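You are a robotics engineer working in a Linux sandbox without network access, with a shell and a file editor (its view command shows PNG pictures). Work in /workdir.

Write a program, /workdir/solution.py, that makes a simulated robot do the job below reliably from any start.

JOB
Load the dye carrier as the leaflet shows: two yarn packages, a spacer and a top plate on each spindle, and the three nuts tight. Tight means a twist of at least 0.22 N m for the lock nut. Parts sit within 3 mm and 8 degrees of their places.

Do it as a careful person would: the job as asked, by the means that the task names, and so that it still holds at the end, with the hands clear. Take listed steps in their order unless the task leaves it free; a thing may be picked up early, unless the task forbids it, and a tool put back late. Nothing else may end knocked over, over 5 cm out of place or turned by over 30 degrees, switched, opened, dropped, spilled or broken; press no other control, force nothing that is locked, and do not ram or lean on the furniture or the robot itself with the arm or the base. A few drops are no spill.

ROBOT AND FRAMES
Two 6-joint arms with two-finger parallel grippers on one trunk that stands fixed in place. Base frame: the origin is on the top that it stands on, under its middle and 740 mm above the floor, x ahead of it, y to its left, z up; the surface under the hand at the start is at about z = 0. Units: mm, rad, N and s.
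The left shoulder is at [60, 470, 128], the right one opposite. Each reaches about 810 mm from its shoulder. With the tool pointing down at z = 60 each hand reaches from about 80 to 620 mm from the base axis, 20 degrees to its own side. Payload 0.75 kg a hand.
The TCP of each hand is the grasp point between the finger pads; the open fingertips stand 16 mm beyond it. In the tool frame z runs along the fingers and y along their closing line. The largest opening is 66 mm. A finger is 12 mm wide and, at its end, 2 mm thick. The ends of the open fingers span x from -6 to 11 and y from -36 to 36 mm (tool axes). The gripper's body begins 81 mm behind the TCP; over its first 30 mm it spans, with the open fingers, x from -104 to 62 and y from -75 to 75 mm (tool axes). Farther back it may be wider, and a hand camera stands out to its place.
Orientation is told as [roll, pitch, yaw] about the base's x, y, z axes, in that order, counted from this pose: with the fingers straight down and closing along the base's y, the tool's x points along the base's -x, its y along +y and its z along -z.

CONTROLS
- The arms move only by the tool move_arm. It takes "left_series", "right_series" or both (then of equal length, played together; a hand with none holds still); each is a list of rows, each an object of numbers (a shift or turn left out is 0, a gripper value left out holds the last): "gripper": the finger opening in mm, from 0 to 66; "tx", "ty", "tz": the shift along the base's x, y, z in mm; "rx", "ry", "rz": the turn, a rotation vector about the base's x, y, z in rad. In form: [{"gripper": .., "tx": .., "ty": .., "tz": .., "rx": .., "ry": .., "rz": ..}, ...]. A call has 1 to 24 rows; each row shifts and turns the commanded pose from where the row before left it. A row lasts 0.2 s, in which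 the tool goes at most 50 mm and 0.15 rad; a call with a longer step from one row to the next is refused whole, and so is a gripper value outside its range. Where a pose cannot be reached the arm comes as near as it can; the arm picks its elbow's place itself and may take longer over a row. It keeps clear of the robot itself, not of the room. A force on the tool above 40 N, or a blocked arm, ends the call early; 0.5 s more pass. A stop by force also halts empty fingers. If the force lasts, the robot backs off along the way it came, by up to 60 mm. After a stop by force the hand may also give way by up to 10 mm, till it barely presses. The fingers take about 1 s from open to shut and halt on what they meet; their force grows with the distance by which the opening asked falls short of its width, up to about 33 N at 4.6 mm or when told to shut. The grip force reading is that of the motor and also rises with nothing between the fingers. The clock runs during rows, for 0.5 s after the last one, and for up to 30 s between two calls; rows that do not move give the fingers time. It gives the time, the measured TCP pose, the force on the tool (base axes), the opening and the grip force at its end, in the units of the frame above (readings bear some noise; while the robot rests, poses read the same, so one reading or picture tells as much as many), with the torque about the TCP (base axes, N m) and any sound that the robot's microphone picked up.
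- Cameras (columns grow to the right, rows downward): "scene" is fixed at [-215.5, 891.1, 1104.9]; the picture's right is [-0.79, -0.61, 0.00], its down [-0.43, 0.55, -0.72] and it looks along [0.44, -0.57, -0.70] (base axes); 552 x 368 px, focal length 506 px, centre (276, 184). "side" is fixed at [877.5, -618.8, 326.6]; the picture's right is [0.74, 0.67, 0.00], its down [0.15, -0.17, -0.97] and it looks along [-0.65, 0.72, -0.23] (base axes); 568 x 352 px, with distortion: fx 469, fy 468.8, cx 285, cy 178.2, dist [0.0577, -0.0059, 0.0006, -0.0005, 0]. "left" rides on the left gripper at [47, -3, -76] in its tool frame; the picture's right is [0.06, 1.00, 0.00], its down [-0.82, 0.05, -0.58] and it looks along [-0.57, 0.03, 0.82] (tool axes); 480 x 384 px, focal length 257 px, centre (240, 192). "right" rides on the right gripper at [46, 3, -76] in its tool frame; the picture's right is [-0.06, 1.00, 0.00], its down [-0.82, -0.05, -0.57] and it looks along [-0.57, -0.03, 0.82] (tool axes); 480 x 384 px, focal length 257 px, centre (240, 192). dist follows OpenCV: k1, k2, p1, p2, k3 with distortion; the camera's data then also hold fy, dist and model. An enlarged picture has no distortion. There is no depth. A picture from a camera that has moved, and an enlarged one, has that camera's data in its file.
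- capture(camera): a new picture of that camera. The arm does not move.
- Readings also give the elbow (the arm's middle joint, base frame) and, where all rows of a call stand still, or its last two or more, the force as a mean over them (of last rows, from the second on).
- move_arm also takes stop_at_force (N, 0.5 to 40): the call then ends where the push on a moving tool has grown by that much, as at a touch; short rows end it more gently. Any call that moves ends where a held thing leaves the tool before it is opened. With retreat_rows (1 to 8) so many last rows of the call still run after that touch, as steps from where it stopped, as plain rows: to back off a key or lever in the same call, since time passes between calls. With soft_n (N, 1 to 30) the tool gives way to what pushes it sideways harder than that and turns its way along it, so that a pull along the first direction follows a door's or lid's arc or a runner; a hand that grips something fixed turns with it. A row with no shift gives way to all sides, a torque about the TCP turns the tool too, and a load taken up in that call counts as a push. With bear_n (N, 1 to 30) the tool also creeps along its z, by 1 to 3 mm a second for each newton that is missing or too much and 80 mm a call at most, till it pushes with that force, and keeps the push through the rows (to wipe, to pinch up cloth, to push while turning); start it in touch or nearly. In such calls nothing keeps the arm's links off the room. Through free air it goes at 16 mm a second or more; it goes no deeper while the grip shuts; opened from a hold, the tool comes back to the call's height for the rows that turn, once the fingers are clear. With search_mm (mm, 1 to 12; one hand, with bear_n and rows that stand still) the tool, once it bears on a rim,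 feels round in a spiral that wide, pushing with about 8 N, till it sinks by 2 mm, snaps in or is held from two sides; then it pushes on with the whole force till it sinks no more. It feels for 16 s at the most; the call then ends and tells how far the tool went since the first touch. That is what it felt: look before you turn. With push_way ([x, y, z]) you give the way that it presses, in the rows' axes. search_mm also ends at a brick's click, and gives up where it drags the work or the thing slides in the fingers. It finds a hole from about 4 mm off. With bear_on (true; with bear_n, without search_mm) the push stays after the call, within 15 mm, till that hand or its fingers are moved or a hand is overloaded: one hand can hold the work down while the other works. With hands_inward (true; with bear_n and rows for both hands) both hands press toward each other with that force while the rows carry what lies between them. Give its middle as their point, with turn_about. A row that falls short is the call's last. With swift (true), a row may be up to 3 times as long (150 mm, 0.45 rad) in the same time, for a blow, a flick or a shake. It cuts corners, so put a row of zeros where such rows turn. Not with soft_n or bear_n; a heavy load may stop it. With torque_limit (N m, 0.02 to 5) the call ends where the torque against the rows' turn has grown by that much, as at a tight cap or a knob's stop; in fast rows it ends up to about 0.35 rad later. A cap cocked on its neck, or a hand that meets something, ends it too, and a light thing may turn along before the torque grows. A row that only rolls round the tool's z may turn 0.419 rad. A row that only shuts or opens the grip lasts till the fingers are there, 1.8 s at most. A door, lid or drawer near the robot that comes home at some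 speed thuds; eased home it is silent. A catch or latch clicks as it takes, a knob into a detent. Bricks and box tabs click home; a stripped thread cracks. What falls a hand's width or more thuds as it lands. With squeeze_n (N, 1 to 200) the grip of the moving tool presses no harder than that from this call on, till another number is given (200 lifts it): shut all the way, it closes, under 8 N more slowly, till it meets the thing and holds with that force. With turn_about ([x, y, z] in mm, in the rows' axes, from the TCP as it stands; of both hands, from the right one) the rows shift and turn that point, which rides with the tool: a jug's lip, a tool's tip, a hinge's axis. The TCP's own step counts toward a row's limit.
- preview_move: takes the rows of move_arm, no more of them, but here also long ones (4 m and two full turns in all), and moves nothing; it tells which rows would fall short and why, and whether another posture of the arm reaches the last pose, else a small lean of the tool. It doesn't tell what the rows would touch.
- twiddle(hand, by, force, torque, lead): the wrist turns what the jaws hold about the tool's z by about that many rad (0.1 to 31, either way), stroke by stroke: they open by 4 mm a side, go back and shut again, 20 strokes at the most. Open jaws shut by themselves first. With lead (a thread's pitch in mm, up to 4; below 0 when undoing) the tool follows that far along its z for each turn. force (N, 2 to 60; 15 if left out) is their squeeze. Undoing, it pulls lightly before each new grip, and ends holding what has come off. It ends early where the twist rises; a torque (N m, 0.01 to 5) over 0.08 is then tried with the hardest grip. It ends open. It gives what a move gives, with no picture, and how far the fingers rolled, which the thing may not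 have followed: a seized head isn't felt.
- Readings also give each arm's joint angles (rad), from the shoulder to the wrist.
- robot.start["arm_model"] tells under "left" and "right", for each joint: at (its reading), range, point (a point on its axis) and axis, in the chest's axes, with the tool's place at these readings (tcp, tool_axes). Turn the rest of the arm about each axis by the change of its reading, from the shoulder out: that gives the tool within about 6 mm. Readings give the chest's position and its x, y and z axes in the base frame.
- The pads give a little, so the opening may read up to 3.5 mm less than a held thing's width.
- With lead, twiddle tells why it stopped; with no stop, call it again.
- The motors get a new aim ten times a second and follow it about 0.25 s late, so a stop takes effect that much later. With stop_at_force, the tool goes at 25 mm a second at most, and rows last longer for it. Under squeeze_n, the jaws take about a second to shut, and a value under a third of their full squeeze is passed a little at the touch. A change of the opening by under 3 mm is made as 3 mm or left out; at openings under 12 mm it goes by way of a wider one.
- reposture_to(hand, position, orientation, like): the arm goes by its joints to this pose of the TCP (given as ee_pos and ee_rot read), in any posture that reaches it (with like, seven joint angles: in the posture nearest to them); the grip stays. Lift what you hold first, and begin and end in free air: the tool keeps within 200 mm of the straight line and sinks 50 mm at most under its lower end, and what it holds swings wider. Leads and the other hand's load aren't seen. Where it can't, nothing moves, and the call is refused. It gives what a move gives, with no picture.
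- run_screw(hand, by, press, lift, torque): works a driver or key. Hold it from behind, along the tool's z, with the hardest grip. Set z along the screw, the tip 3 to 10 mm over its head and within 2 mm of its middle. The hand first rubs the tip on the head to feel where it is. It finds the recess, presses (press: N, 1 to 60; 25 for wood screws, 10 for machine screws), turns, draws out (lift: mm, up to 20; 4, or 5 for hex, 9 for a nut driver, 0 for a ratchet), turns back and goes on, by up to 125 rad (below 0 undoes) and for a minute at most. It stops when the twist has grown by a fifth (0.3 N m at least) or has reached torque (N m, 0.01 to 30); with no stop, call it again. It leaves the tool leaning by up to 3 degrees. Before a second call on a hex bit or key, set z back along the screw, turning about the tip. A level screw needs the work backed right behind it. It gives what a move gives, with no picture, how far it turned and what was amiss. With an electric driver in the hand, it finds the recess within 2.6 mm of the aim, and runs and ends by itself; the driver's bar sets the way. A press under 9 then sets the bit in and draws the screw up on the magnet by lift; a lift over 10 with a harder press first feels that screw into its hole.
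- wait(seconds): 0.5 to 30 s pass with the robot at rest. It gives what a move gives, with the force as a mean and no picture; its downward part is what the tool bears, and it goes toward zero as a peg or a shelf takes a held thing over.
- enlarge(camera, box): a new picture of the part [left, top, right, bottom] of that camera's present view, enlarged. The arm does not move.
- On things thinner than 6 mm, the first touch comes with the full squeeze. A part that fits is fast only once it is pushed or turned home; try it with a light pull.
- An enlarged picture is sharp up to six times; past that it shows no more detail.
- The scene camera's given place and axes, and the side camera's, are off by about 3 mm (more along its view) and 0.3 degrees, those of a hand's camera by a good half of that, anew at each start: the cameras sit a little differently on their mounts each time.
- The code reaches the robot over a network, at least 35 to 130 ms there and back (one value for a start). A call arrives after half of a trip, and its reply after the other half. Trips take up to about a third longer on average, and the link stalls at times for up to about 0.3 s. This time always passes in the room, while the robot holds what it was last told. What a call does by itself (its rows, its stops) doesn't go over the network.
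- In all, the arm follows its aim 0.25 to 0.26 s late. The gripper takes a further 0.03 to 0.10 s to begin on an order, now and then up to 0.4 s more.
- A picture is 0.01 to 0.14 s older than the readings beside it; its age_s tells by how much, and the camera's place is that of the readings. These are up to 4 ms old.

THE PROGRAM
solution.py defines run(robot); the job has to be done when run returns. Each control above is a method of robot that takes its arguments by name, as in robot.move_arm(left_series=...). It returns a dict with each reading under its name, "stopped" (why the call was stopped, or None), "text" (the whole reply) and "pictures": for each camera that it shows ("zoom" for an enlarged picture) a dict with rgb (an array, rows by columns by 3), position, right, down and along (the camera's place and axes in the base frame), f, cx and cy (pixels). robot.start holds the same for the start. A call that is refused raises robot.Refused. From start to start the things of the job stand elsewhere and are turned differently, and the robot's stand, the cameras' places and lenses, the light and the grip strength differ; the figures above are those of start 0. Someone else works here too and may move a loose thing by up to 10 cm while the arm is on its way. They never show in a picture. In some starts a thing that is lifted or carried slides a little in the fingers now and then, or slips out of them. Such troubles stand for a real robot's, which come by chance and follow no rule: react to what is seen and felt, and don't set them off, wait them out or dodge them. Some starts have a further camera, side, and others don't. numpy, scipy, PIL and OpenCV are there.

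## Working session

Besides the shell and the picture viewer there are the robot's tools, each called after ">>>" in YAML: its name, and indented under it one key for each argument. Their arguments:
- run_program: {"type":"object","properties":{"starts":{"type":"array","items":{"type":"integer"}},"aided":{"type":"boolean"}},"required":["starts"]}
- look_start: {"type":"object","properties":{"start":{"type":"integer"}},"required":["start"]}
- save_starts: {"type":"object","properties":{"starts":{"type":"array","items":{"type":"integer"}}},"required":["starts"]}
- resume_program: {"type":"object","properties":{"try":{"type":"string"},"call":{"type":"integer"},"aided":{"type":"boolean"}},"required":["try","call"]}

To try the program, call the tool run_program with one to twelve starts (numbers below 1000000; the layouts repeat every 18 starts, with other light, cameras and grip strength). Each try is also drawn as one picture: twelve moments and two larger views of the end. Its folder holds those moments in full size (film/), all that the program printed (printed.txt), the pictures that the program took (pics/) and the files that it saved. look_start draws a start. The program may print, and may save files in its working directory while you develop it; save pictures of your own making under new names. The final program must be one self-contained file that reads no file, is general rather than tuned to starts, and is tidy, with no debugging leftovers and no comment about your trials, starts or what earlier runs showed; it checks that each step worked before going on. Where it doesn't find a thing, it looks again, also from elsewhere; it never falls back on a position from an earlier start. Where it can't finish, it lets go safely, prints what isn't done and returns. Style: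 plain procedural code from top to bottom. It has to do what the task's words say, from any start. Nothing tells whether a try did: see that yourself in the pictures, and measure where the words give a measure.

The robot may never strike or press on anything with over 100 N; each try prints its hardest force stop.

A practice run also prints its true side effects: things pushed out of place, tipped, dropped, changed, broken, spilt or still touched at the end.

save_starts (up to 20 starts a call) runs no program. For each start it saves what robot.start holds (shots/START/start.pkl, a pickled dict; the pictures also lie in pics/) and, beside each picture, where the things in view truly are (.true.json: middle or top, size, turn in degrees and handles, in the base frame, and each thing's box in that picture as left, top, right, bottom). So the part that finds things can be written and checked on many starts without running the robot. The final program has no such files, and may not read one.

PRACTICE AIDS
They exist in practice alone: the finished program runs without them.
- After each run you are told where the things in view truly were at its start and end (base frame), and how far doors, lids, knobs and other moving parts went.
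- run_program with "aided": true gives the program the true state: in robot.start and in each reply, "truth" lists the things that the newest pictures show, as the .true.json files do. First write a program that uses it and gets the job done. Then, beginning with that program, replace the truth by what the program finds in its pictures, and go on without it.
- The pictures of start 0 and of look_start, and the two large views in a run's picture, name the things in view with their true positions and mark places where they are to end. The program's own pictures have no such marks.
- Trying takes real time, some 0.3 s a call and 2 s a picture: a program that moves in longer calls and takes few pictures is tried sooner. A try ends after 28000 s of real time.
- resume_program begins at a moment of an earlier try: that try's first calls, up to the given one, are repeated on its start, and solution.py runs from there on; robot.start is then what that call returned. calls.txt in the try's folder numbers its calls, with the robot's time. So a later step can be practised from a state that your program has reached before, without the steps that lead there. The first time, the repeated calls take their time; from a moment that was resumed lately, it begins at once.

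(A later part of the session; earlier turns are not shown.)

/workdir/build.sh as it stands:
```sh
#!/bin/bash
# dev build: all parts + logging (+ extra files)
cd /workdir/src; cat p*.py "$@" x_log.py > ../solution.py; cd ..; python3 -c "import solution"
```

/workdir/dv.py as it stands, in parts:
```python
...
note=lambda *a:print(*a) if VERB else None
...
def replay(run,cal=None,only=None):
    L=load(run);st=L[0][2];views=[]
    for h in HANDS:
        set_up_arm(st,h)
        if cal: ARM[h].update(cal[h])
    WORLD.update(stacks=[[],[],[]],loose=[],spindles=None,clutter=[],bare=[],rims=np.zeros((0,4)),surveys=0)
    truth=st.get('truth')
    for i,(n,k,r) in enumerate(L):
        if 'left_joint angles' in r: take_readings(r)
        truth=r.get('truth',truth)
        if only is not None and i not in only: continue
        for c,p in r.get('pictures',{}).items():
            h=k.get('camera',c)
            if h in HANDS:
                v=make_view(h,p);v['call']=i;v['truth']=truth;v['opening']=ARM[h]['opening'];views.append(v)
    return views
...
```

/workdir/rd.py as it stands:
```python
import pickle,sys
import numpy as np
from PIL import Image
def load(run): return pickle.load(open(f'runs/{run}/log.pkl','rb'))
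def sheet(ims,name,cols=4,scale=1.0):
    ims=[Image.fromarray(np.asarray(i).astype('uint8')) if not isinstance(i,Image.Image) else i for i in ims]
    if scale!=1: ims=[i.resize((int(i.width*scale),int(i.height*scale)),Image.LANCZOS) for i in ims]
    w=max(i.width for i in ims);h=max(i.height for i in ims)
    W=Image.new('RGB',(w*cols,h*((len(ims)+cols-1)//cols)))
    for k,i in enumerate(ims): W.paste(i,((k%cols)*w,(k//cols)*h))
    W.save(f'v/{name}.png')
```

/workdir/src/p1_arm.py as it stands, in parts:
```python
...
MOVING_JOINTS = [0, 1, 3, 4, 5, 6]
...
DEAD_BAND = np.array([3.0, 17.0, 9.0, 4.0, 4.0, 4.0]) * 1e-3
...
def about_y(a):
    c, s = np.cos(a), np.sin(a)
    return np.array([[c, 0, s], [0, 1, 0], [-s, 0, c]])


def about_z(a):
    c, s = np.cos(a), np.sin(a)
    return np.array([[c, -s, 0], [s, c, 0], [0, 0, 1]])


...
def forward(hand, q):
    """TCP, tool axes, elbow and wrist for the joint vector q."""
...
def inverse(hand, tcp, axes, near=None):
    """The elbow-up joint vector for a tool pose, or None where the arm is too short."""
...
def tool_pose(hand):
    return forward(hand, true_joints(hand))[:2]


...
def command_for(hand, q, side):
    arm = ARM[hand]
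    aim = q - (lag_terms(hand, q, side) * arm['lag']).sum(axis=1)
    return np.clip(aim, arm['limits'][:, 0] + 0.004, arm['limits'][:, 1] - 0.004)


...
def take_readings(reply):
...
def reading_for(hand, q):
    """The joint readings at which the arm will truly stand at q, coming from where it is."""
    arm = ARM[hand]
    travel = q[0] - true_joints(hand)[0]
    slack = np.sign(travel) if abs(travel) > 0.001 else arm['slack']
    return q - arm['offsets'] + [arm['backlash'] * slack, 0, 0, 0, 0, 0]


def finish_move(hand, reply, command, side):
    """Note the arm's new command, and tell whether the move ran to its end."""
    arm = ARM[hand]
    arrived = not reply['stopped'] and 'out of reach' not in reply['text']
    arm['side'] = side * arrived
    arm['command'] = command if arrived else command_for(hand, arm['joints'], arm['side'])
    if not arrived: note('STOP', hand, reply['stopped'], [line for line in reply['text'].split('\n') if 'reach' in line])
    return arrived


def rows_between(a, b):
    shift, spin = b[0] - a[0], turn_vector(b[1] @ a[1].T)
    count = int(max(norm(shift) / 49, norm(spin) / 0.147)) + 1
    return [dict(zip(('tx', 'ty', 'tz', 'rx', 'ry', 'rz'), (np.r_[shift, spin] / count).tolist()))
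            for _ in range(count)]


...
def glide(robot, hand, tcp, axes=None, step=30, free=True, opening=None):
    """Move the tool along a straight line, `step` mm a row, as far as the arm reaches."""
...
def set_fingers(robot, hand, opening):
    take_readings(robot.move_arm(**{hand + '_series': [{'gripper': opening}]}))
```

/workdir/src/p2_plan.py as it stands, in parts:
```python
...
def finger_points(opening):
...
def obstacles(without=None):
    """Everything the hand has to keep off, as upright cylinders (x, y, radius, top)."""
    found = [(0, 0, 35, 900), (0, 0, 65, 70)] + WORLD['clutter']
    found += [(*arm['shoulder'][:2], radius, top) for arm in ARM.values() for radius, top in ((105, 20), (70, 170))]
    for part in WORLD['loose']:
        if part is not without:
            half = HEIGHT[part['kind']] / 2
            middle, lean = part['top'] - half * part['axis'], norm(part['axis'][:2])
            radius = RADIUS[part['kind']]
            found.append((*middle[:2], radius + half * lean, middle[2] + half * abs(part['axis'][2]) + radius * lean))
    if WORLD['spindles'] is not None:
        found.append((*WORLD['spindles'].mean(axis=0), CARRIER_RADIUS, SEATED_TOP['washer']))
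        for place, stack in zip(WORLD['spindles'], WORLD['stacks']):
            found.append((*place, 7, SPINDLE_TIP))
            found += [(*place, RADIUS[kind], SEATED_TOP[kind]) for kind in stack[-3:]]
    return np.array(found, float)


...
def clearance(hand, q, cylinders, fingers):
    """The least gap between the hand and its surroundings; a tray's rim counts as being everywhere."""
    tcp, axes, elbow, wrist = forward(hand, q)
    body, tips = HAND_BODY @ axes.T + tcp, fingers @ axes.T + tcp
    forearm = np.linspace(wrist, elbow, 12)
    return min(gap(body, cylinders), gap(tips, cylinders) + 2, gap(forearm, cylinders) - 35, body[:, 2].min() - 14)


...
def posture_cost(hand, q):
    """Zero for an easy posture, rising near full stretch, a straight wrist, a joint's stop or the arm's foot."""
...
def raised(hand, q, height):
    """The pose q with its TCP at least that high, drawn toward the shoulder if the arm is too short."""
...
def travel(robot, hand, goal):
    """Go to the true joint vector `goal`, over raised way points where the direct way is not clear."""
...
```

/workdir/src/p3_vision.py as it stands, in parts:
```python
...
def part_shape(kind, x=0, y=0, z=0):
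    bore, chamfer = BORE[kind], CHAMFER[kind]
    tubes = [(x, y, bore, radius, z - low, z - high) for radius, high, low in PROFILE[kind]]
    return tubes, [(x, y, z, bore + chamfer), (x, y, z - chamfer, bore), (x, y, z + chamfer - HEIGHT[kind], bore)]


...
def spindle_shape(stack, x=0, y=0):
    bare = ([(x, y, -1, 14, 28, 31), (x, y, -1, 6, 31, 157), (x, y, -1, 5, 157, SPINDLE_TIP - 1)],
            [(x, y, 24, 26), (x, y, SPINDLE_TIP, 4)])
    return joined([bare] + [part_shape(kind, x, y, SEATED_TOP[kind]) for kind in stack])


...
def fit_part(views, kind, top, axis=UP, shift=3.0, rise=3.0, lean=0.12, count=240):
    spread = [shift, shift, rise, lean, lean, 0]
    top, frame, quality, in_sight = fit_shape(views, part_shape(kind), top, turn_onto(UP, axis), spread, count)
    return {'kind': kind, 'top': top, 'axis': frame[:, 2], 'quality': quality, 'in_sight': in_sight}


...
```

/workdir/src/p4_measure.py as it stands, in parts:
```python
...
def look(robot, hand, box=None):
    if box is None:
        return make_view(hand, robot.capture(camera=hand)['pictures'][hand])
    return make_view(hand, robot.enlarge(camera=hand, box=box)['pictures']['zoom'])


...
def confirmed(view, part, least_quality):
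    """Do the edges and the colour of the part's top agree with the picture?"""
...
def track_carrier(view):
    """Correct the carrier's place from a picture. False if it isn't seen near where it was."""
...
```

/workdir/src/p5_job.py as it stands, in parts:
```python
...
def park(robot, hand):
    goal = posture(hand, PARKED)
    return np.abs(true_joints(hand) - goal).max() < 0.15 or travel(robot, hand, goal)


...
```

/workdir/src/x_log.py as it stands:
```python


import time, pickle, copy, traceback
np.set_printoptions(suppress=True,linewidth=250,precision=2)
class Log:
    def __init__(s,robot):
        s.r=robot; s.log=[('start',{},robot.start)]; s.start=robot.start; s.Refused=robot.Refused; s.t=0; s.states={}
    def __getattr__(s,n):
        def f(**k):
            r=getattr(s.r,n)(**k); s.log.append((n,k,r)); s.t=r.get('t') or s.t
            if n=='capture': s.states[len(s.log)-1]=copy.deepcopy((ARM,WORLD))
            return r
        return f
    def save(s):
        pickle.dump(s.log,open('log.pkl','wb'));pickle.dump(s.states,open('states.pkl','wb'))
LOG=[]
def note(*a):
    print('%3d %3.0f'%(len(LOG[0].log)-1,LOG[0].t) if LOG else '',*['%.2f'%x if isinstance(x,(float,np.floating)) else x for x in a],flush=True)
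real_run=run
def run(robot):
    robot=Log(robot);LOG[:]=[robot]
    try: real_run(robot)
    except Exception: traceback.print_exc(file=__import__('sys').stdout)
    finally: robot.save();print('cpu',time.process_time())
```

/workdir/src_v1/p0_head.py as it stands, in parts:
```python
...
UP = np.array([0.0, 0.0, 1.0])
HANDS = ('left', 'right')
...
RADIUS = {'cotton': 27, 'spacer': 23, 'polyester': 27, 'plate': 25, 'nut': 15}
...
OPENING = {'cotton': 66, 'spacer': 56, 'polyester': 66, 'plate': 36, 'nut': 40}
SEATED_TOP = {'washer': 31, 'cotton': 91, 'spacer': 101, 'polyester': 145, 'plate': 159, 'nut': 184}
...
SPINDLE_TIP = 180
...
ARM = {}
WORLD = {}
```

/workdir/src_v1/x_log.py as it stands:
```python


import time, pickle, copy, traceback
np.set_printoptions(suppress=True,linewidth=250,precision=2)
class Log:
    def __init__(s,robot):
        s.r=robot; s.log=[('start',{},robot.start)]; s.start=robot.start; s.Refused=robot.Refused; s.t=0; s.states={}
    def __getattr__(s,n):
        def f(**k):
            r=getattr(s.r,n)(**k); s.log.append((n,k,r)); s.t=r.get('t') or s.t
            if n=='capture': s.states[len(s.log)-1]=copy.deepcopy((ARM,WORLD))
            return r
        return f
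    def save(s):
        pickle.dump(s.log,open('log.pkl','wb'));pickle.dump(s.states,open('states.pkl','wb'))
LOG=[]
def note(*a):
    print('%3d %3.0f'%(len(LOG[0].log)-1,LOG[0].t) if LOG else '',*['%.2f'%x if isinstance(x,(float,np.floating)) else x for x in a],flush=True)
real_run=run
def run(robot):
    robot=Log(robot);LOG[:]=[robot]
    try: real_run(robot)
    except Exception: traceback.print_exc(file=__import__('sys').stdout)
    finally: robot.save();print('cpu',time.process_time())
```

```bash
cd /workdir; python3 - <<'E'
from rd import load
import numpy as np
L=load('006_start6')
for i,(n,k,r) in enumerate(L):
    if i>=24:
        tr=[(t['name'],t['centre'],t['yaw']) for t in r.get('truth',[]) if 'carrier' in t['name'] or ('nut' in t['name'] and t['centre'][2]>100)]
        print(i,n,str(k)[:200],tr)
        if n=='twiddle': print(r['text'])
E
tail -30 runs/006_start6/printed.txt | cut -c1-250
```

```text
24 capture {'camera': 'scene'} [('dye carrier', [319.0, 83.0, 90.0], -4.0), ('lock nut', [267.0, 57.0, 176.0], -89.0)]
25 enlarge {'camera': 'scene', 'box': [330, 150, 422, 211]} [('dye carrier', [319.0, 83.0, 90.0], -4.0), ('lock nut', [266.0, 58.0, 176.0], -89.0)]
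26 move_arm {'left_series': [{}, {}, {}, {}, {}], 'bear_n': 4, 'search_mm': 5} [('dye carrier', [316.0, 82.0, 90.0], -3.0), ('lock nut', [264.0, 56.0, 176.0], -87.0)]
27 capture {'camera': 'scene'} [('dye carrier', [316.0, 82.0, 90.0], -3.0), ('lock nut', [264.0, 56.0, 176.0], -87.0)]
28 enlarge {'camera': 'scene', 'box': [330, 150, 422, 211]} [('dye carrier', [316.0, 82.0, 90.0], -3.0), ('lock nut', [264.0, 56.0, 176.0], -87.0)]
29 twiddle {'hand': 'left', 'by': 3, 'force': 15, 'torque': 0.3, 'lead': 1.5} [('dye carrier', [316.0, 82.0, 90.0], -3.0), ('lock nut', [264.0, 56.0, 176.0], 104.0)]
t: 77.1
left_ee_pos: [271.7, 67.9, 183.5]
left_ee_rot: [-0.049, 0.056, -2.075]
left_ft_force: [0.7, -2.0, 0.2]
left_mean force: [0.97, -1.8, -0.12]
left_ft_torque: [-0.03, 0.04, -0.05]
left_gripper_width: 66.0
left_grip_force: 0.1
left_joint angles: [1.094, 0.389, 0.0, 1.183, -0.021, 1.641, -0.981]
left_elbow: [137.0, 320.2, 383.0]
right_ee_pos: [296.9, -282.1, 265.9]
right_ee_rot: [0.028, 0.017, 0.015]
right_ft_force: [0.1, -0.5, -0.1]
right_mean force: [0.01, 0.03, -0.01]
right_ft_torque: [0.03, 0.0, 0.0]
right_gripper_width: 66.0
right_grip_force: 0.1
right_joint angles: [0.649, -0.185, 0.0, 1.649, 0.033, 1.676, 0.635]
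right_elbow: [63.0, -467.8, 434.0]
chest position: [-0.1, 0.0, 127.8]
chest axes: [[1.0, 0.0, 0.0], [0.0, 1.0, 0.0], [0.0, 0.0, 1.0]]
fingers rolled: 3.002
strokes: 3
30 capture {'camera': 'scene'} [('dye carrier', [316.0, 82.0, 90.0], -3.0), ('lock nut', [264.0, 56.0, 176.0], 104.0)]
31 enlarge {'camera': 'scene', 'box': [330, 150, 422, 211]} [('dye carrier', [316.0, 82.0, 90.0], -3.0), ('lock nut', [264.0, 56.0, 176.0], 104.0)]
32 twiddle {'hand': 'left', 'by': 6, 'force': 15, 'torque': 0.3, 'lead': 1.5} [('dye carrier', [316.0, 82.0, 90.0], -4.0), ('lock nut', [264.0, 56.0, 174.0], 125.0)]
t: 108.1
left_ee_pos: [271.0, 67.9, 179.9]
left_ee_rot: [-0.028, 0.066, -1.761]
left_ft_force: [2.3, -2.0, 1.1]
left_mean force: [1.32, -2.76, 0.89]
left_ft_torque: [0.02, 0.05, 0.02]
left_gripper_width: 45.2
left_grip_force: 0.1
left_joint angles: [1.096, 0.386, 0.0, 1.199, -0.019, 1.627, -0.665]
left_elbow: [136.9, 320.0, 383.8]
right_ee_pos: [296.9, -282.1, 265.9]
right_ee_rot: [0.028, 0.017, 0.017]
right_ft_force: [-1.0, 0.1, -0.4]
right_mean force: [0.01, 0.18, -0.07]
right_ft_torque: [0.02, 0.04, -0.05]
right_gripper_width: 66.0
right_grip_force: 0.0
right_joint angles: [0.649, -0.185, 0.0, 1.649, 0.033, 1.676, 0.635]
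right_elbow: [63.0, -467.8, 434.0]
chest position: [-0.1, 0.0, 127.8]
chest axes: [[1.0, 0.0, 0.0], [0.0, 1.0, 0.0], [0.0, 0.0, 1.0]]
fingers rolled: 6.004
strokes: 4
33 capture {'camera': 'scene'} [('dye carrier', [316.0, 82.0, 90.0], -4.0), ('lock nut', [264.0, 56.0, 174.0], 125.0)]
34 enlarge {'camera': 'scene', 'box': [330, 150, 422, 211]} [('dye carrier', [316.0, 82.0, 90.0], -4.0), ('lock nut', [264.0, 56.0, 174.0], 125.0)]
35 twiddle {'hand': 'left', 'by': 31, 'force': 15, 'torque': 0.3, 'lead': 1.5} [('dye carrier', [315.0, 83.0, 90.0], -5.0), ('lock nut', [262.0, 58.0, 172.0], -156.0)]
t: 168.9
left_ee_pos: [269.9, 68.7, 169.5]
left_ee_rot: [-0.054, -0.057, 2.559]
left_ft_force: [-1.3, 2.9, -1.3]
left_mean force: [-1.06, 2.2, -1.47]
left_ft_torque: [-0.11, -0.08, 0.04]
left_gripper_width: 45.4
left_grip_force: 0.0
left_joint angles: [1.096, 0.387, 0.0, 1.232, -0.019, 1.599, -2.63]
left_elbow: [137.1, 320.0, 383.0]
right_ee_pos: [296.7, -282.1, 266.1]
right_ee_rot: [0.028, 0.017, 0.017]
right_ft_force: [0.0, 0.2, 0.3]
right_mean force: [-0.23, -0.1, 0.02]
right_ft_torque: [0.0, 0.0, -0.01]
right_gripper_width: 66.0
right_grip_force: 0.0
right_joint angles: [0.649, -0.185, 0.0, 1.649, 0.033, 1.676, 0.634]
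right_elbow: [63.0, -467.8, 434.0]
chest position: [-0.1, 0.0, 127.8]
chest axes: [[1.0, 0.0, 0.0], [0.0, 1.0, 0.0], [0.0, 0.0, 1.0]]
fingers rolled: 11.31
strokes: 7
36 capture {'camera': 'scene'} [('dye carrier', [315.0, 83.0, 90.0], -5.0), ('lock nut', [262.0, 58.0, 172.0], -156.0)]
37 enlarge {'camera': 'scene', 'box': [330, 150, 422, 211]} [('dye carrier', [315.0, 83.0, 90.0], -5.0), ('lock nut', [262.0, 58.0, 172.0], -156.0)]
38 twiddle {'hand': 'left', 'by': 31, 'force': 15, 'torque': 0.3, 'lead': 1.5} [('dye carrier', [315.0, 83.0, 90.0], -5.0), ('lock nut', [262.0, 58.0, 169.0], -108.0)]
t: 230.4
left_ee_pos: [270.1, 69.8, 160.1]
left_ee_rot: [-0.035, -0.075, 2.257]
left_ft_force: [0.0, 0.4, -0.8]
left_mean force: [-0.1, -0.78, 0.16]
left_ft_torque: [0.0, 0.03, 0.02]
left_gripper_width: 62.8
left_grip_force: 0.1
left_joint angles: [1.096, 0.389, 0.0, 1.262, -0.019, 1.571, -2.932]
left_elbow: [137.1, 320.0, 383.0]
right_ee_pos: [296.7, -282.1, 266.1]
right_ee_rot: [0.028, 0.017, 0.017]
right_ft_force: [0.4, 1.1, 0.2]
right_mean force: [0.02, -0.12, 0.05]
right_ft_torque: [0.0, 0.02, -0.02]
right_gripper_width: 66.0
right_grip_force: 0.0
right_joint angles: [0.649, -0.185, 0.0, 1.649, 0.033, 1.676, 0.634]
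right_elbow: [63.0, -467.8, 434.0]
chest position: [-0.1, 0.0, 127.8]
chest axes: [[1.0, 0.0, 0.0], [0.0, 1.0, 0.0], [0.0, 0.0, 1.0]]
fingers rolled: 11.886
strokes: 5
39 capture {'camera': 'scene'} [('dye carrier', [315.0, 83.0, 90.0], -5.0), ('lock nut', [262.0, 58.0, 169.0], -108.0)]
40 enlarge {'camera': 'scene', 'box': [330, 150, 422, 211]} [('dye carrier', [315.0, 83.0, 90.0], -5.0), ('lock nut', [262.0, 58.0, 169.0], -108.0)]
41 twiddle {'hand': 'left', 'by': 31, 'force': 15, 'torque': 0.3, 'lead': 1.5} [('dye carrier', [314.0, 83.0, 90.0], -6.0), ('lock nut', [261.0, 59.0, 167.0], -99.0)]
t: 298.2
left_ee_pos: [269.7, 70.9, 147.1]
left_ee_rot: [-0.084, -0.012, -3.04]
left_ft_force: [-1.5, 3.2, -0.9]
left_mean force: [-1.18, 2.25, -1.37]
left_ft_torque: [-0.1, -0.08, -0.04]
left_gripper_width: 65.8
left_grip_force: 0.1
left_joint angles: [1.096, 0.391, 0.0, 1.302, -0.021, 1.531, -1.944]
left_elbow: [137.0, 318.9, 383.0]
right_ee_pos: [296.7, -282.1, 266.1]
right_ee_rot: [0.028, 0.017, 0.017]
right_ft_force: [-0.1, 0.1, 0.5]
right_mean force: [-0.08, -0.04, 0.01]
right_ft_torque: [-0.01, 0.01, 0.03]
right_gripper_width: 66.0
right_grip_force: 0.1
right_joint angles: [0.649, -0.185, 0.0, 1.649, 0.033, 1.676, 0.634]
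right_elbow: [63.0, -467.8, 434.0]
chest position: [-0.1, 0.0, 127.8]
chest axes: [[1.0, 0.0, 0.0], [0.0, 1.0, 0.0], [0.0, 0.0, 1.0]]
fingers rolled: 5.637
strokes: 4
stopped: the twist at the wrist rose to the torque asked for
42 capture {'camera': 'scene'} [('dye carrier', [314.0, 83.0, 90.0], -6.0), ('lock nut', [261.0, 59.0, 167.0], -99.0)]
43 enlarge {'camera': 'scene', 'box': [330, 150, 422, 211]} [('dye carrier', [314.0, 83.0, 90.0], -6.0), ('lock nut', [261.0, 59.0, 167.0], -99.0)]
44 capture {'camera': 'scene'} [('dye carrier', [314.0, 83.0, 90.0], -6.0), ('lock nut', [261.0, 59.0, 167.0], -99.0)]
go left [253. -80.  27.] err [-1.1  1.3 -2.6] [0.5 0.3 0.1] [0.6, -0.6, 2.1]
go left [253. -80.  27.] err [-0.9  0.7 -3.5] [ 0.3  0.2 -0. ] [-1.1, 2.4, -2.0]
grip 28.4 33.4
go left [253. -80.  60.] err [ 0.8 -1.  -3.1] [ 0.3 -0.1  0.2] [-2.7, 7.6, -2.7]
{'name': 'lock nut', 'centre': [255.0, -80.0, 46.0], 'size': [30.0, 30.0, 15.0], 'yaw': -89.0, 'tilt': 0, 'foot_top_z': [39.0, 54.0]} [253.8 -81.   56.9]
go left [245. -50. 150.] err [-0.8 -5.   3.2] [-0.3  0.3  0. ] [-0.4, 0.8, -4.4]
go left [240.  10. 225.] err [ 2.6 -2.   2.8] [ 0.2 -0.1 -0.2] [3.3, -8.8, 2.0]
go left [267.2  56.6 215. ] err [-1.   0.   2.3] [-0.6  0.2 -0. ] [3.1, -7.5, 1.6]
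{'name': 'lock nut', 'centre': [268.0, 55.0, 209.0], 'size': [30.0, 30.0, 15.0], 'yaw': -89.0, 'tilt': 1, 'foot_top_z': [201.0, 217.0]} [266.2  56.6 217.3]
go left [265.4  58.2 200.3] err [2.5 1.1 0.9] [-0.  -0.4  0.2] [4.3, -7.0, 2.2]
{'name': 'lock nut', 'centre': [270.0, 58.0, 193.0], 'size': [30.0, 30.0, 15.0], 'yaw': -89.0, 'tilt': 0, 'foot_top_z': [185.0, 201.0]} [267.9  59.4 201.2]
go left [265.1  58.  200.2] err [-1.6  0.6 -0.8] [-0.1  0.2  0.1] [0.8, -1.1, 1.0]
{'name': 'lock nut', 'centre': [265.0, 56.0, 191.0], 'size': [30.0, 30.0, 15.0], 'yaw': -89.0, 'tilt': 0, 'foot_top_z': [183.0, 198.0]} [263.5  58.6 199.4]
go left [265.7  59.2 200.4] err [ 1.1 -0.2  3.5] [-0.  -0.3  0.2] [-3.6, 5.4, -2.9]
!! stopped in row 6 (left hand): the force on the tool changed by as much as was asked; the commanded pose now lies on the row's line, as far along as the tool got []
go left [266.9  59.  189.9] err [-1.6  0.4 -4.9] [ 0.   0.4 -0.1] [-1.8, 1.0, -5.3]
{'name': 'lock nut', 'centre': [267.0, 57.0, 176.0], 'size': [30.0, 30.0, 15.0], 'yaw': -89.0, 'tilt': 0, 'foot_top_z': [169.0, 184.0]} [265.3  59.4 185. ]
['the left tool went since the first touch: [-2.5, -1.3, -0.6]']
{'name': 'lock nut', 'centre': [264.0, 56.0, 176.0], 'size': [30.0, 30.0, 15.0], 'yaw': -87.0, 'tilt': 0, 'foot_top_z': [169.0, 184.0]} [263.   58.9 184.5]
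77.1 ['fingers rolled: 3.002', 'strokes: 3'] [0.7, -2.0, 0.2]
{'name': 'lock nut', 'centre': [264.0, 56.0, 176.0], 'size': [30.0, 30.0, 15.0], 'yaw': 104.0, 'tilt': 0, 'foot_top_z': [168.0, 183.0]} [264.1  57.4 186.3]
108.1 ['fingers rolled: 6.004', 'strokes: 4'] [2.3, -2.0, 1.1]
{'name': 'lock nut', 'centre': [264.0, 56.0, 174.0], 'size': [30.0, 30.0, 15.0], 'yaw': 125.0, 'tilt': 0, 'foot_top_z': [167.0, 182.0]} [262.6  57.4 182.9]
168.9 ['fingers rolled: 11.31', 'strokes: 7'] [-1.3, 2.9, -1.3]
{'name': 'lock nut', 'centre': [262.0, 58.0, 172.0], 'size': [30.0, 30.0, 15.0], 'yaw': -156.0, 'tilt': 0, 'foot_top_z': [164.0, 179.0]} [262.   58.6 172.6]
230.4 ['fingers rolled: 11.886', 'strokes: 5'] [0.0, 0.4, -0.8]
{'name': 'lock nut', 'centre': [262.0, 58.0, 169.0], 'size': [30.0, 30.0, 15.0], 'yaw': -108.0, 'tilt': 0, 'foot_top_z': [161.0, 176.0]} [261.6  59.5 162.7]
298.2 ['fingers rolled: 5.637', 'strokes: 4', 'stopped: the twist at the wrist rose to the torque asked for'] [-1.5, 3.2, -0.9]
{'name': 'lock nut', 'centre': [261.0, 59.0, 167.0], 'size': [30.0, 30.0, 15.0], 'yaw': -99.0, 'tilt': 0, 'foot_top_z': [160.0, 175.0]} [261.4  60.7 149.8]
{'name': 'dye carrier', 'centre': [314.0, 83.0, 90.0], 'size': [188.0, 188.0, 180.0], 'yaw': -6.0, 'tilt': 0, 'foot_top_z': [0.0, 180.0]}
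```

```bash
cd /workdir; rm -rf src_v2; cp -r src src_v2; cat > mkresume.py <<'E'
"""usage: mkresume.py run call  -> src/x_state.py with ARM/WORLD as at that capture (several pairs allowed; picked by the robot's time)"""
import sys,pickle,base64,zlib
out={}
for run,call in zip(sys.argv[1::2],sys.argv[2::2]):
    S=pickle.load(open(f'runs/{run}/states.pkl','rb'));L=pickle.load(open(f'runs/{run}/log.pkl','rb'))
    call=int(call);a,w=S[call]
    t=[r.get('t') for n,k,r in L[:call+1] if r.get('t') is not None][-1]
    out[(run,call)]=(t,a,w)
    print(run,call,t,w['stacks'])
open('src/x_state.py','w').write('STATES=%r\n'%base64.b64encode(zlib.compress(pickle.dumps(out))).decode()+'''
def restore(robot):
    import pickle,base64,zlib
    S=pickle.loads(zlib.decompress(base64.b64decode(STATES)))
    r=robot.wait(seconds=0.5)
    key=min(S,key=lambda k:sum(np.abs(np.array(r[h+'_joint angles'])[MOVING_JOINTS]*S[k][1][h]['signs']-S[k][1][h]['joints']).sum() for h in HANDS))
    t,a,w=S[key];ARM.update(a);WORLD.update(w);take_readings(r);print('restored',key)
    WORLD['stacks']=[s if isinstance(s,dict) else {k:SEATED_TOP[k] for k in s} for s in WORLD['stacks']]
    return key
''')
E
for s in 18 23 30 33; do echo == $s; grep -n -B3 -A1 "^[0-9]* [0-9]* \[('dye" runs/016_start$s/printed.txt | head -8 | cut -c1-200;  grep -a "^ *[0-9]* *[0-9]* \[(" runs/016_start$s/printed.txt | head -1 | cut -c1-400; done; sed -n 325,338p runs/016_start30/calls.txt; grep -n "stacks" src/p*.py | cut -c1-170
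```

```text
== 18
184-164 248   carrier [ 0.97 -0.35  0.  ] -0.90 0.49
185-166 250   carrier [ 0.18 -0.25  0.  ] -0.02 0.46
186-167 253   creep [-2.35  4.83  7.06  3.85 -2.13 -5.18] [-0.57 -0.07 -4.63]
187:167 253 [('dye ', [330.0, 46.0, 90.0], -82.0), ('lock', [387.0, 54.0, 176.0], 154.0)]
188-168 258   roll [-0.88  0.69  0.68 -0.04  1.79  2.89] [390.33  55.09 181.43] -0.08 [ 3.2 -0.3  0.7] 29.40 4.20 None
189:169 258 [('dye ', [331.0, 48.0, 90.0], -82.0), ('lock', [389.0, 56.0, 175.0], -137.0)]
190-170 262   roll [-0.88  0.69  0.67 -0.05  1.8  -2.89] [387.89  54.12 183.43] -0.00 [ 2.2 -1.3 -0.9] 40.20 0.10 None
--
 38  41 [(np.float64(3.3018901956862043), 'left', np.float64(0.0), np.float64(0.0)), (np.float64(0.0), 'left', np.float64(0.0), np.float64(0.0)), (np.float64(2.2986900956376766), 'right', np.float64(0.0), np.float64(0.0))]
== 23
258-326 491   carrier [-0.34 -0.5   0.  ] 0.07 0.50
259-328 493   carrier [-0.03  0.16  0.  ] -0.05 0.50
260-329 495   creep [-0.04 -0.14  4.49  2.33 -3.77 -2.65] [-0.2   0.42 -1.27]
261:329 495 [('dye ', [412.0, -5.0, 90.0], -100.0), ('lock', [469.0, -15.0, 176.0], 65.0)]
262-330 500   roll [0.82 0.76 0.57 0.05 1.48 2.88] [475.09 -23.14 186.09] -0.05 [3.4 4.1 1.5] 30.00 8.10 None
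263:331 500 [('dye ', [412.0, -5.0, 90.0], -100.0), ('lock', [469.0, -15.0, 175.0], 104.0)]
264-332 504   roll [ 0.82  0.76  0.59  0.05  1.46 -2.9 ] [475.99 -22.21 183.38] 0.00 [ 4.8  5.6 -0.3] 39.60 0.20 None
265-332 504   off [-0.63  0.81  0.12]
 38  42 [(np.float64(5.985183696921452), 'left', np.float64(0.0), np.float64(0.0)), (np.float64(0.0), 'right', np.float64(0.0), np.float64(0.0)), (np.float64(30.561118810564956), 'right', np.float64(0.24434609527920614), np.float64(0.8726646259971648))]
== 30
233-333 478   carrier [-0.71  0.01  0.  ] 0.13 0.52
234-335 480   carrier [ 0.67 -0.16  0.  ] 0.09 0.51
235-336 482   creep [-3.08 -3.9   4.28  2.63 -1.24 -8.58] [ 0.53 -1.03  0.47]
236:336 482 [('dye ', [198.0, -14.0, 90.0], 5.0), ('lock', [150.0, -47.0, 176.0], -69.0)]
237-337 486   roll [1.28 0.24 1.41 0.16 1.49 2.88] [159.39 -50.27 181.1 ] -0.01 [-1.2  1.6  0.5] 29.30 6.80 None
238:338 486 [('dye ', [198.0, -14.0, 90.0], 5.0), ('lock', [150.0, -47.0, 175.0], -24.0)]
239-339 490   roll [ 1.28  0.24  1.41  0.16  1.49 -2.89] [160.88 -51.05 181.07] 0.02 [-0.9 -1.4  1.5] 40.30 0.00 None
240-339 490   off [-0.04 -0.92 -2.49]
 38  41 [(np.float64(0.729797585195471), 'left', np.float64(0.0), np.float64(0.0)), (np.float64(16.89088849500915), 'right', np.float64(0.13962634015954636), np.float64(2.792526803190927)), (np.float64(0.0), 'right', np.float64(0.0), np.float64(0.0))]
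== 33
182-159 245   carrier [-0.3   0.03  0.  ] -0.00 0.52
183-161 247   carrier [1.39 1.29 0.  ] 0.17 0.52
184-162 249   creep [-0.53  3.28  2.53  5.39  6.73 -4.4 ] [-1.43 -0.45 -3.52]
185:162 249 [('dye ', [424.0, -17.0, 90.0], -89.0), ('lock', [482.0, -17.0, 176.0], 175.0)]
186-163 255   roll [0.8  0.83 0.48 0.01 1.49 2.88] [489.67  -7.19 181.54] -0.05 [5.4 4.7 0.7] 29.70 7.30 None
187:164 255 [('dye ', [425.0, -20.0, 90.0], -91.0), ('lock', [483.0, -21.0, 175.0], -122.0)]
188-165 259   roll [ 0.8   0.83  0.48  0.01  1.49 -2.89] [489.3   -7.35 181.4 ] -0.00 [5.5 6.  2. ] 39.40 0.00 None
189-165 259   off [-0.49 -2.23 -1.7 ]
 38  42 [(np.float64(9.093498172806989), 'left', np.float64(0.03490658503988659), np.float64(5.410520681182422)), (np.float64(5.460898630016181), 'right', np.float64(0.0), np.float64(0.0)), (np.float64(48.42250041052701), 'right', np.float64(0.4188790204786391), np.float64(0.8726646259971648))]
325 467.6 s move_arm
326 467.7 s capture
327 468.9 s move_arm
328 470.0 s move_arm
329 470.1 s capture
330 472.1 s reposture_to
331 476.6 s reposture_to
332 477.7 s move_arm
333 477.8 s capture
334 479.7 s move_arm
335 479.8 s capture
336 481.8 s move_arm
337 486.0 s move_arm
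338 486.0 s capture
src/p2_plan.py:48:        for place, stack in zip(WORLD['spindles'], WORLD['stacks']):
src/p3_vision.py:104:    return joined([RIM] + [spindle_shape(stack, x, y) for (x, y, _), stack in zip(spindle_offsets(0), WORLD['stacks'])])
src/p3_vision.py:253:    return sum(kind not in stack for stack in WORLD['stacks'])
src/p3_vision.py:258:    spindle = spindle_shape(min(WORLD['stacks'], key=len))
src/p4_measure.py:137:    below = [part_shape(kind, z=SEATED_TOP[kind] - SPINDLE_TIP) for kind in WORLD['stacks'][index][-1:]]
src/p5_job.py:193:    WORLD['stacks'][index].append(kind)
src/p5_job.py:199:    WORLD['stacks'][index].pop()
src/p7_run.py:17:    WORLD.update(stacks=[[], [], []], loose=[], clutter=[], spindles=None, surveys=0)
```

```bash
cd /workdir; python3 - <<'E'
import re
def sub(f,a,b):
    s=open('src/'+f).read(); assert a in s,(f,a); open('src/'+f,'w').write(s.replace(a,b))
sub('p2_plan.py',"found += [(*place, RADIUS[kind], SEATED_TOP[kind]) for kind in stack[-3:]]","found += [(*place, RADIUS[kind], top) for kind, top in stack.items()]")
sub('p3_vision.py',"[part_shape(kind, x, y, SEATED_TOP[kind]) for kind in stack]","[part_shape(kind, x, y, top) for kind, top in stack.items()]")
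sub('p4_measure.py',"below = [part_shape(kind, z=SEATED_TOP[kind] - SPINDLE_TIP) for kind in WORLD['stacks'][index][-1:]]","below = [part_shape(kind, z=top - SPINDLE_TIP) for kind, top in WORLD['stacks'][index].items()][-1:]")
sub('p5_job.py',"WORLD['stacks'][index].append(kind)","WORLD['stacks'][index][kind] = SEATED_TOP[kind]")
sub('p5_job.py',"WORLD['stacks'][index].pop()","del WORLD['stacks'][index][kind]")
sub('p7_run.py',"stacks=[[], [], []], loose=[], clutter=[],","stacks=[{}, {}, {}], loose=[], clutter=[], bare=[], rims=np.zeros((0, 4)),\n                ")
sub('p1_arm.py',"arm['command'] = command if arrived else command_for(hand, arm['joints'], arm['side'])","arm['command'] = command if arrived else arm['joints'].copy()")
s=open('dv.py').read().replace("stacks=[[],[],[]]","stacks=[{},{},{}]").replace("WORLD.update(w)\n","WORLD.update(w);WORLD['stacks']=[s if isinstance(s,dict) else {k:SEATED_TOP[k] for k in s} for s in WORLD['stacks']]\n");open('dv.py','w').write(s)
E
cat > src/p6_nuts.py <<'E'


# ---------------------------------------------------------------- tightening the nuts

NUT_TIGHT_TOP = 174
ROLL_RANGE = 2.9
RUNNING_SQUEEZE = 10


def turning_pose(hand, index, tilt, heading, roll):
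    """The joint vector that has the nut's knurl between the pads, or None. Spindles far out need a tilt."""
    axes = about_z(heading) @ about_y(np.pi - tilt)
    knurl = np.r_[WORLD['spindles'][index], WORLD['stacks'][index].get('nut', SEATED_TOP['nut']) - 5]
    q = inverse(hand, knurl - 6 * axes[:, 2], axes)
    return None if q is None else np.r_[q[:5], roll]


def plan_turning(index):
    """The most upright way to hold a nut while the wrist rolls right round: (cost, hand, tilt, heading)."""
    cylinders, fingers = obstacles(), finger_points(OPENING['nut'])
    cylinders = cylinders[np.hypot(*(cylinders[:, :2] - WORLD['spindles'][index]).T) > 1]
    best = (np.inf, None, None, None)
    for tilt in np.radians(np.arange(0, 33, 2)):
        for hand in HANDS:
            for heading in np.radians(np.arange(0, 360 if tilt else 1, 10)):
                q = turning_pose(hand, index, tilt, heading, 0)
                cost = 100 * tilt + 0.5 * posture_cost(hand, q)
                if cost < best[0] and all(clearance(hand, np.r_[q[:5], roll], cylinders, fingers) > 10
                                          for roll in np.linspace(-3, 3, 13)):
                    best = (cost, hand, tilt, heading)
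    return best


def measure_nut(view, index):
    """Find the carrier and how high the nut stands on its spindle. False if either isn't seen."""
    if not track_carrier(view):
        return False
    stack = WORLD['stacks'][index]
    top = np.r_[WORLD['spindles'][index], stack['nut']]
    fit = max((fit_part([view], 'nut', top, UP, 0.4, rise, 0.003) for rise in (1.5, 5)), key=lambda fit: fit['quality'])
    if not confirmed(view, fit, 0.3):
        return False
    stack['nut'] = fit['top'][2]
    return True


def roll_wrist(robot, hand, q, opening, **options):
    """Set the fingers, ease the command toward the joint vector q and roll the tool to q's last angle.

    Rolling shakes the joints out of their friction, so the command makes up for the sag alone.
    """
    arm = ARM[hand]
    goal = reading_for(hand, q)
    neutral = command_for(hand, goal, np.zeros(6))
    arm['trim'] = np.clip(arm['trim'] + 0.4 * (goal - arm['joints']), -DEAD_BAND, DEAD_BAND)
    command = np.r_[(neutral + arm['trim'])[:5], arm['command'][5]]
    rows = [{'gripper': opening}] + rows_between(forward(hand, arm['command']), forward(hand, command))
    count = int(abs(neutral[5] - command[5]) / 0.41) + 1
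    spin = forward(hand, command)[1][:, 2] * (neutral[5] - command[5]) / count
    rows += [dict(zip(('rx', 'ry', 'rz'), spin.tolist()))] * count
    reply = take_readings(robot.move_arm(**{hand + '_series': rows}, **options))
    note('  roll', (arm['joints'] - goal) * 1e3, tool_pose(hand)[0] - forward(hand, q)[0], twist(hand), arm['force'], arm['opening'], reply[hand + '_grip_force'])
    return finish_move(hand, reply, np.r_[command[:5], neutral[5]], np.zeros(6))


def twist(hand):
    """The torque with which the hand turns what it holds about the vertical, clockwise from above."""
    along = tool_pose(hand)[1][:, 2]
    return ARM[hand]['torque'] @ along / along[2]
E
cat > src/x_tight.py <<'E'

def truth(robot):
    for n,k,r in robot.log[::-1]:
        if 'truth' in r: return [(t['name'][:4],t['centre'],t['yaw']) for t in r['truth'] if 'carrier' in t['name'] or ('nut' in t['name'] and t['centre'][2]>100)]
def sounds(r): return [l for l in r['text'].split('\n') if any(w in l for w in ('sound','hear','click','crack'))]
def run(robot):
    restore(robot)
    index=[bool(s) for s in WORLD['stacks']].index(True)
    cost,hand,tilt,heading=plan_turning(index);arm=ARM[hand];note(hand,np.degrees(tilt))
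    park(robot,HANDS[hand=='left'])
    pose=lambda roll: turning_pose(hand,index,tilt,heading,roll)
    travel(robot,hand,raised(hand,pose(-ROLL_RANGE),245))
    set_fingers(robot,hand,66)
    for back in (24,0):
        measure_nut(look(robot,hand),index)
        tcp,axes=forward(hand,pose(-ROLL_RANGE))[:2]
        glide(robot,hand,tcp-back*axes[:,2],axes,step=30 if back else 9)
    note(truth(robot),tool_pose(hand)[0]-tcp)
    arm['trim']=np.zeros(6)
    for stroke in range(11):
        roll_wrist(robot,hand,pose(ROLL_RANGE),0,squeeze_n=RUNNING_SQUEEZE)
        tw=twist(hand)
        roll_wrist(robot,hand,pose(-ROLL_RANGE),42)
        before=WORLD['stacks'][index]['nut']
        measure_nut(look(robot,hand),index);note(truth(robot))
        if WORLD['stacks'][index]['nut']<175.5 and tw>.12: break
    roll_wrist(robot,hand,pose(-.3),42)
    take_readings(robot.move_arm(**{hand+'_series':[{'gripper':0}]},squeeze_n=200))
    for i in range(30):
        tcp,axes=forward(hand,arm['command'])[:2]
        r=take_readings(robot.move_arm(**{hand+'_series':[{'rz':-.025}]}))
        if i%3==0: look(robot,hand)
        note(arm['joints'],twist(hand),arm['torque'],arm['force'],arm['opening'],truth(robot),sounds(r),r['stopped'])
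        if twist(hand)>.8: break
    set_fingers(robot,hand,66)
    measure_nut(look(robot,hand),index);note(truth(robot))
E
python3 mkresume.py 016_start30 329 016_start33 155 016_start18 160 016_start23 322 2>&1 | tail -5; for s in 18 33; do grep -n capture runs/016_start$s/calls.txt | awk '$2>225 && $2<252'; done
```

```text
Traceback (most recent call last):
  File "/workdir/mkresume.py", line 6, in <module>
    call=int(call);a,w=S[call]
                       ~^^^^^^
KeyError: 160
150:150 228.8 s capture
152:152 231.9 s capture
156:156 237.7 s capture
159:159 239.9 s capture
164:164 248.4 s capture
166:166 250.2 s capture
143:143 225.2 s capture
146:146 230.3 s capture
152:152 238.7 s capture
155:155 240.9 s capture
159:159 244.9 s capture
161:161 246.9 s capture
```

```bash
cd /workdir; python3 mkresume.py 016_start30 329 016_start33 155 016_start18 159 016_start23 322; sed -i "s/^    cost,hand,tilt,heading=plan_turning(index);arm/    WORLD['stacks'][index]['nut']=184\n&/" src/x_tight.py; ./build.sh x_state.py x_tight.py
```

```text
016_start30 329 470.0 [[], ['cotton', 'spacer', 'polyester', 'plate'], []]
016_start33 155 240.8 [[], [], ['cotton', 'spacer', 'polyester', 'plate']]
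016_start18 159 239.8 [['cotton', 'spacer', 'polyester', 'plate'], [], []]
016_start23 322 486.5 [[], [], ['cotton', 'spacer', 'polyester', 'plate']]
```

>>> resume_program:
  try: "016_start18"
  call: 159
  aided: true

```text
start 18: the program ran to its end; ended at 394 s after 86 calls; force stops 0; side effects: none; picture: runs/017_start18/film.png
truly, at the start (base frame, mm): dye carrier middle [330.0, 46.0, 90.0], turned -82.0 degrees; cotton package middle [359.0, 390.0, 35.0], turned -17.0 degrees; spacer middle [339.0, -132.0, 10.0], turned -89.0 degrees; polyester package middle [275.0, 379.0, 27.0], turned -87.0 degrees; top plate middle [421.0, -131.0, 12.0], turned -89.0 degrees; cotton package middle [187.0, 334.0, 32.0], turned 99.0 degrees; spacer middle [340.0, -212.0, 10.0], turned -89.0 degrees; polyester package middle [399.0, 302.0, 27.0], turned -87.0 degrees; top plate middle [422.0, -211.0, 12.0], turned -89.0 degrees; cotton package middle [403.0, 219.0, 35.0], turned -87.0 degrees; spacer middle [297.0, -295.0, 10.0], turned -120.0 degrees; polyester package middle [244.0, 241.0, 27.0], turned -84.0 degrees; top plate middle [422.0, -291.0, 12.0], turned -89.0 degrees; lock nut middle [248.0, -229.0, 13.0], turned -41.0 degrees; lock nut middle [192.0, -143.0, 8.0], turned 43.0 degrees; lock nut middle [172.0, -284.0, 8.0], turned 53.0 degrees
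truly, at the end (base frame, mm): dye carrier middle [357.0, 56.0, 90.0], turned -88.0 degrees; cotton package middle [358.0, 391.0, 35.0], turned -17.0 degrees; spacer middle [415.0, 58.0, 97.0], turned -113.0 degrees; polyester package middle [274.0, 380.0, 27.0], turned -88.0 degrees; top plate middle [421.0, -131.0, 12.0], turned -90.0 degrees; cotton package middle [186.0, 335.0, 32.0], turned 101.0 degrees; spacer middle [340.0, -212.0, 10.0], turned -90.0 degrees; polyester package middle [398.0, 302.0, 27.0], turned -88.0 degrees; top plate middle [415.0, 57.0, 153.0], turned -38.0 degrees; cotton package middle [415.0, 58.0, 62.0], turned -106.0 degrees; spacer middle [297.0, -295.0, 10.0], turned -120.0 degrees; polyester package middle [415.0, 58.0, 124.0], turned 73.0 degrees; top plate middle [422.0, -291.0, 12.0], turned -90.0 degrees; lock nut middle [415.0, 58.0, 167.0], turned 56.0 degrees; lock nut middle [192.0, -143.0, 8.0], turned 43.0 degrees; lock nut middle [172.0, -284.0, 8.0], turned 53.0 degrees
ck', [415.0, 58.0, 167.0], 56.0)] [] None
 68 382 [-0.89  0.65  0.68 -0.06  1.8   0.13] -0.03 [ 0.14  0.04 -0.03] [ 1.6 -1.3  0.9] 0.00 [('dye ', [357.0, 56.0, 90.0], -88.0), ('lock', [415.0, 58.0, 167.0], 56.0)] [] None
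 70 383 [-0.89  0.66  0.65 -0.06  1.82  0.16] 0.07 [-0.14 -0.05  0.07] [-7.2  8.5 -4.2] 0.00 [('dye ', [357.0, 56.0, 90.0], -88.0), ('lock', [415.0, 58.0, 167.0], 56.0)] [] None
 71 384 [-0.89  0.66  0.65 -0.06  1.81  0.18] 0.02 [0.11 0.11 0.02] [ 3.5 -4.5  2.3] 0.00 [('dye ', [357.0, 56.0, 90.0], -88.0), ('lock', [415.0, 58.0, 167.0], 56.0)] [] None
 72 384 [-0.88  0.66  0.65 -0.06  1.82  0.21] 0.05 [-0.06 -0.09  0.05] [-7.2  8.2 -5. ] 0.00 [('dye ', [357.0, 56.0, 90.0], -88.0), ('lock', [415.0, 58.0, 167.0], 56.0)] [] None
 74 385 [-0.88  0.67  0.64 -0.06  1.83  0.23] -0.00 [-0.14 -0.07  0.  ] [-8.2  8.8 -6.3] 0.00 [('dye ', [357.0, 56.0, 90.0], -88.0), ('lock', [415.0, 58.0, 167.0], 56.0)] [] None
 75 386 [-0.88  0.67  0.64 -0.06  1.83  0.26] -0.00 [-0.12 -0.07  0.  ] [-8.   9.2 -4.7] 0.00 [('dye ', [357.0, 56.0, 90.0], -88.0), ('lock', [415.0, 58.0, 167.0], 56.0)] [] None
 76 387 [-0.88  0.67  0.64 -0.07  1.83  0.29] 0.01 [-0.1  -0.06  0.01] [-6.1  6.9 -3.5] 0.00 [('dye ', [357.0, 56.0, 90.0], -88.0), ('lock', [415.0, 58.0, 167.0], 56.0)] [] None
 78 388 [-0.88  0.67  0.64 -0.06  1.83  0.31] -0.01 [ 0.01  0.02 -0.01] [-1.5  0.8  0.4] 0.00 [('dye ', [357.0, 56.0, 90.0], -88.0), ('lock', [415.0, 58.0, 167.0], 56.0)] [] None
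 79 389 [-0.88  0.67  0.64 -0.06  1.83  0.33] 0.03 [-0.13 -0.07  0.03] [-5.7  7.1 -4. ] 0.00 [('dye ', [357.0, 56.0, 90.0], -88.0), ('lock', [415.0, 58.0, 167.0], 56.0)] [] None
 80 389 [-0.88  0.67  0.64 -0.07  1.83  0.36] 0.01 [-0.05 -0.07  0.01] [-4.2  5.2 -2.6] 0.00 [('dye ', [357.0, 56.0, 90.0], -88.0), ('lock', [415.0, 58.0, 167.0], 56.0)] [] None
 82 390 [-0.88  0.67  0.64 -0.07  1.83  0.38] 0.00 [0.03 0.03 0.  ] [-0.4  1.   1.2] 0.00 [('dye ', [357.0, 56.0, 90.0], -88.0), ('lock', [415.0, 58.0, 167.0], 56.0)] [] None
 83 391 [-0.88  0.69  0.61 -0.07  1.85  0.41] 0.03 [-0.08 -0.08  0.03] [-7.3  8.9 -5.2] 0.00 [('dye ', [357.0, 56.0, 90.0], -88.0), ('lock', [415.0, 58.0, 167.0], 56.0)] [] None
 84 392 [-0.88  0.69  0.62 -0.06  1.84  0.43] 0.02 [0.1  0.09 0.02] [ 3.8 -6.4  3.5] 0.00 [('dye ', [357.0, 56.0, 90.0], -88.0), ('lock', [415.0, 58.0, 167.0], 56.0)] [] None
 86 393   carrier [11.45 14.99  0.  ] 9.48 0.21
 86 393 [('dye ', [357.0, 56.0, 90.0], -88.0), ('lock', [415.0, 58.0, 167.0], 56.0)]
cpu 11.49526448
```

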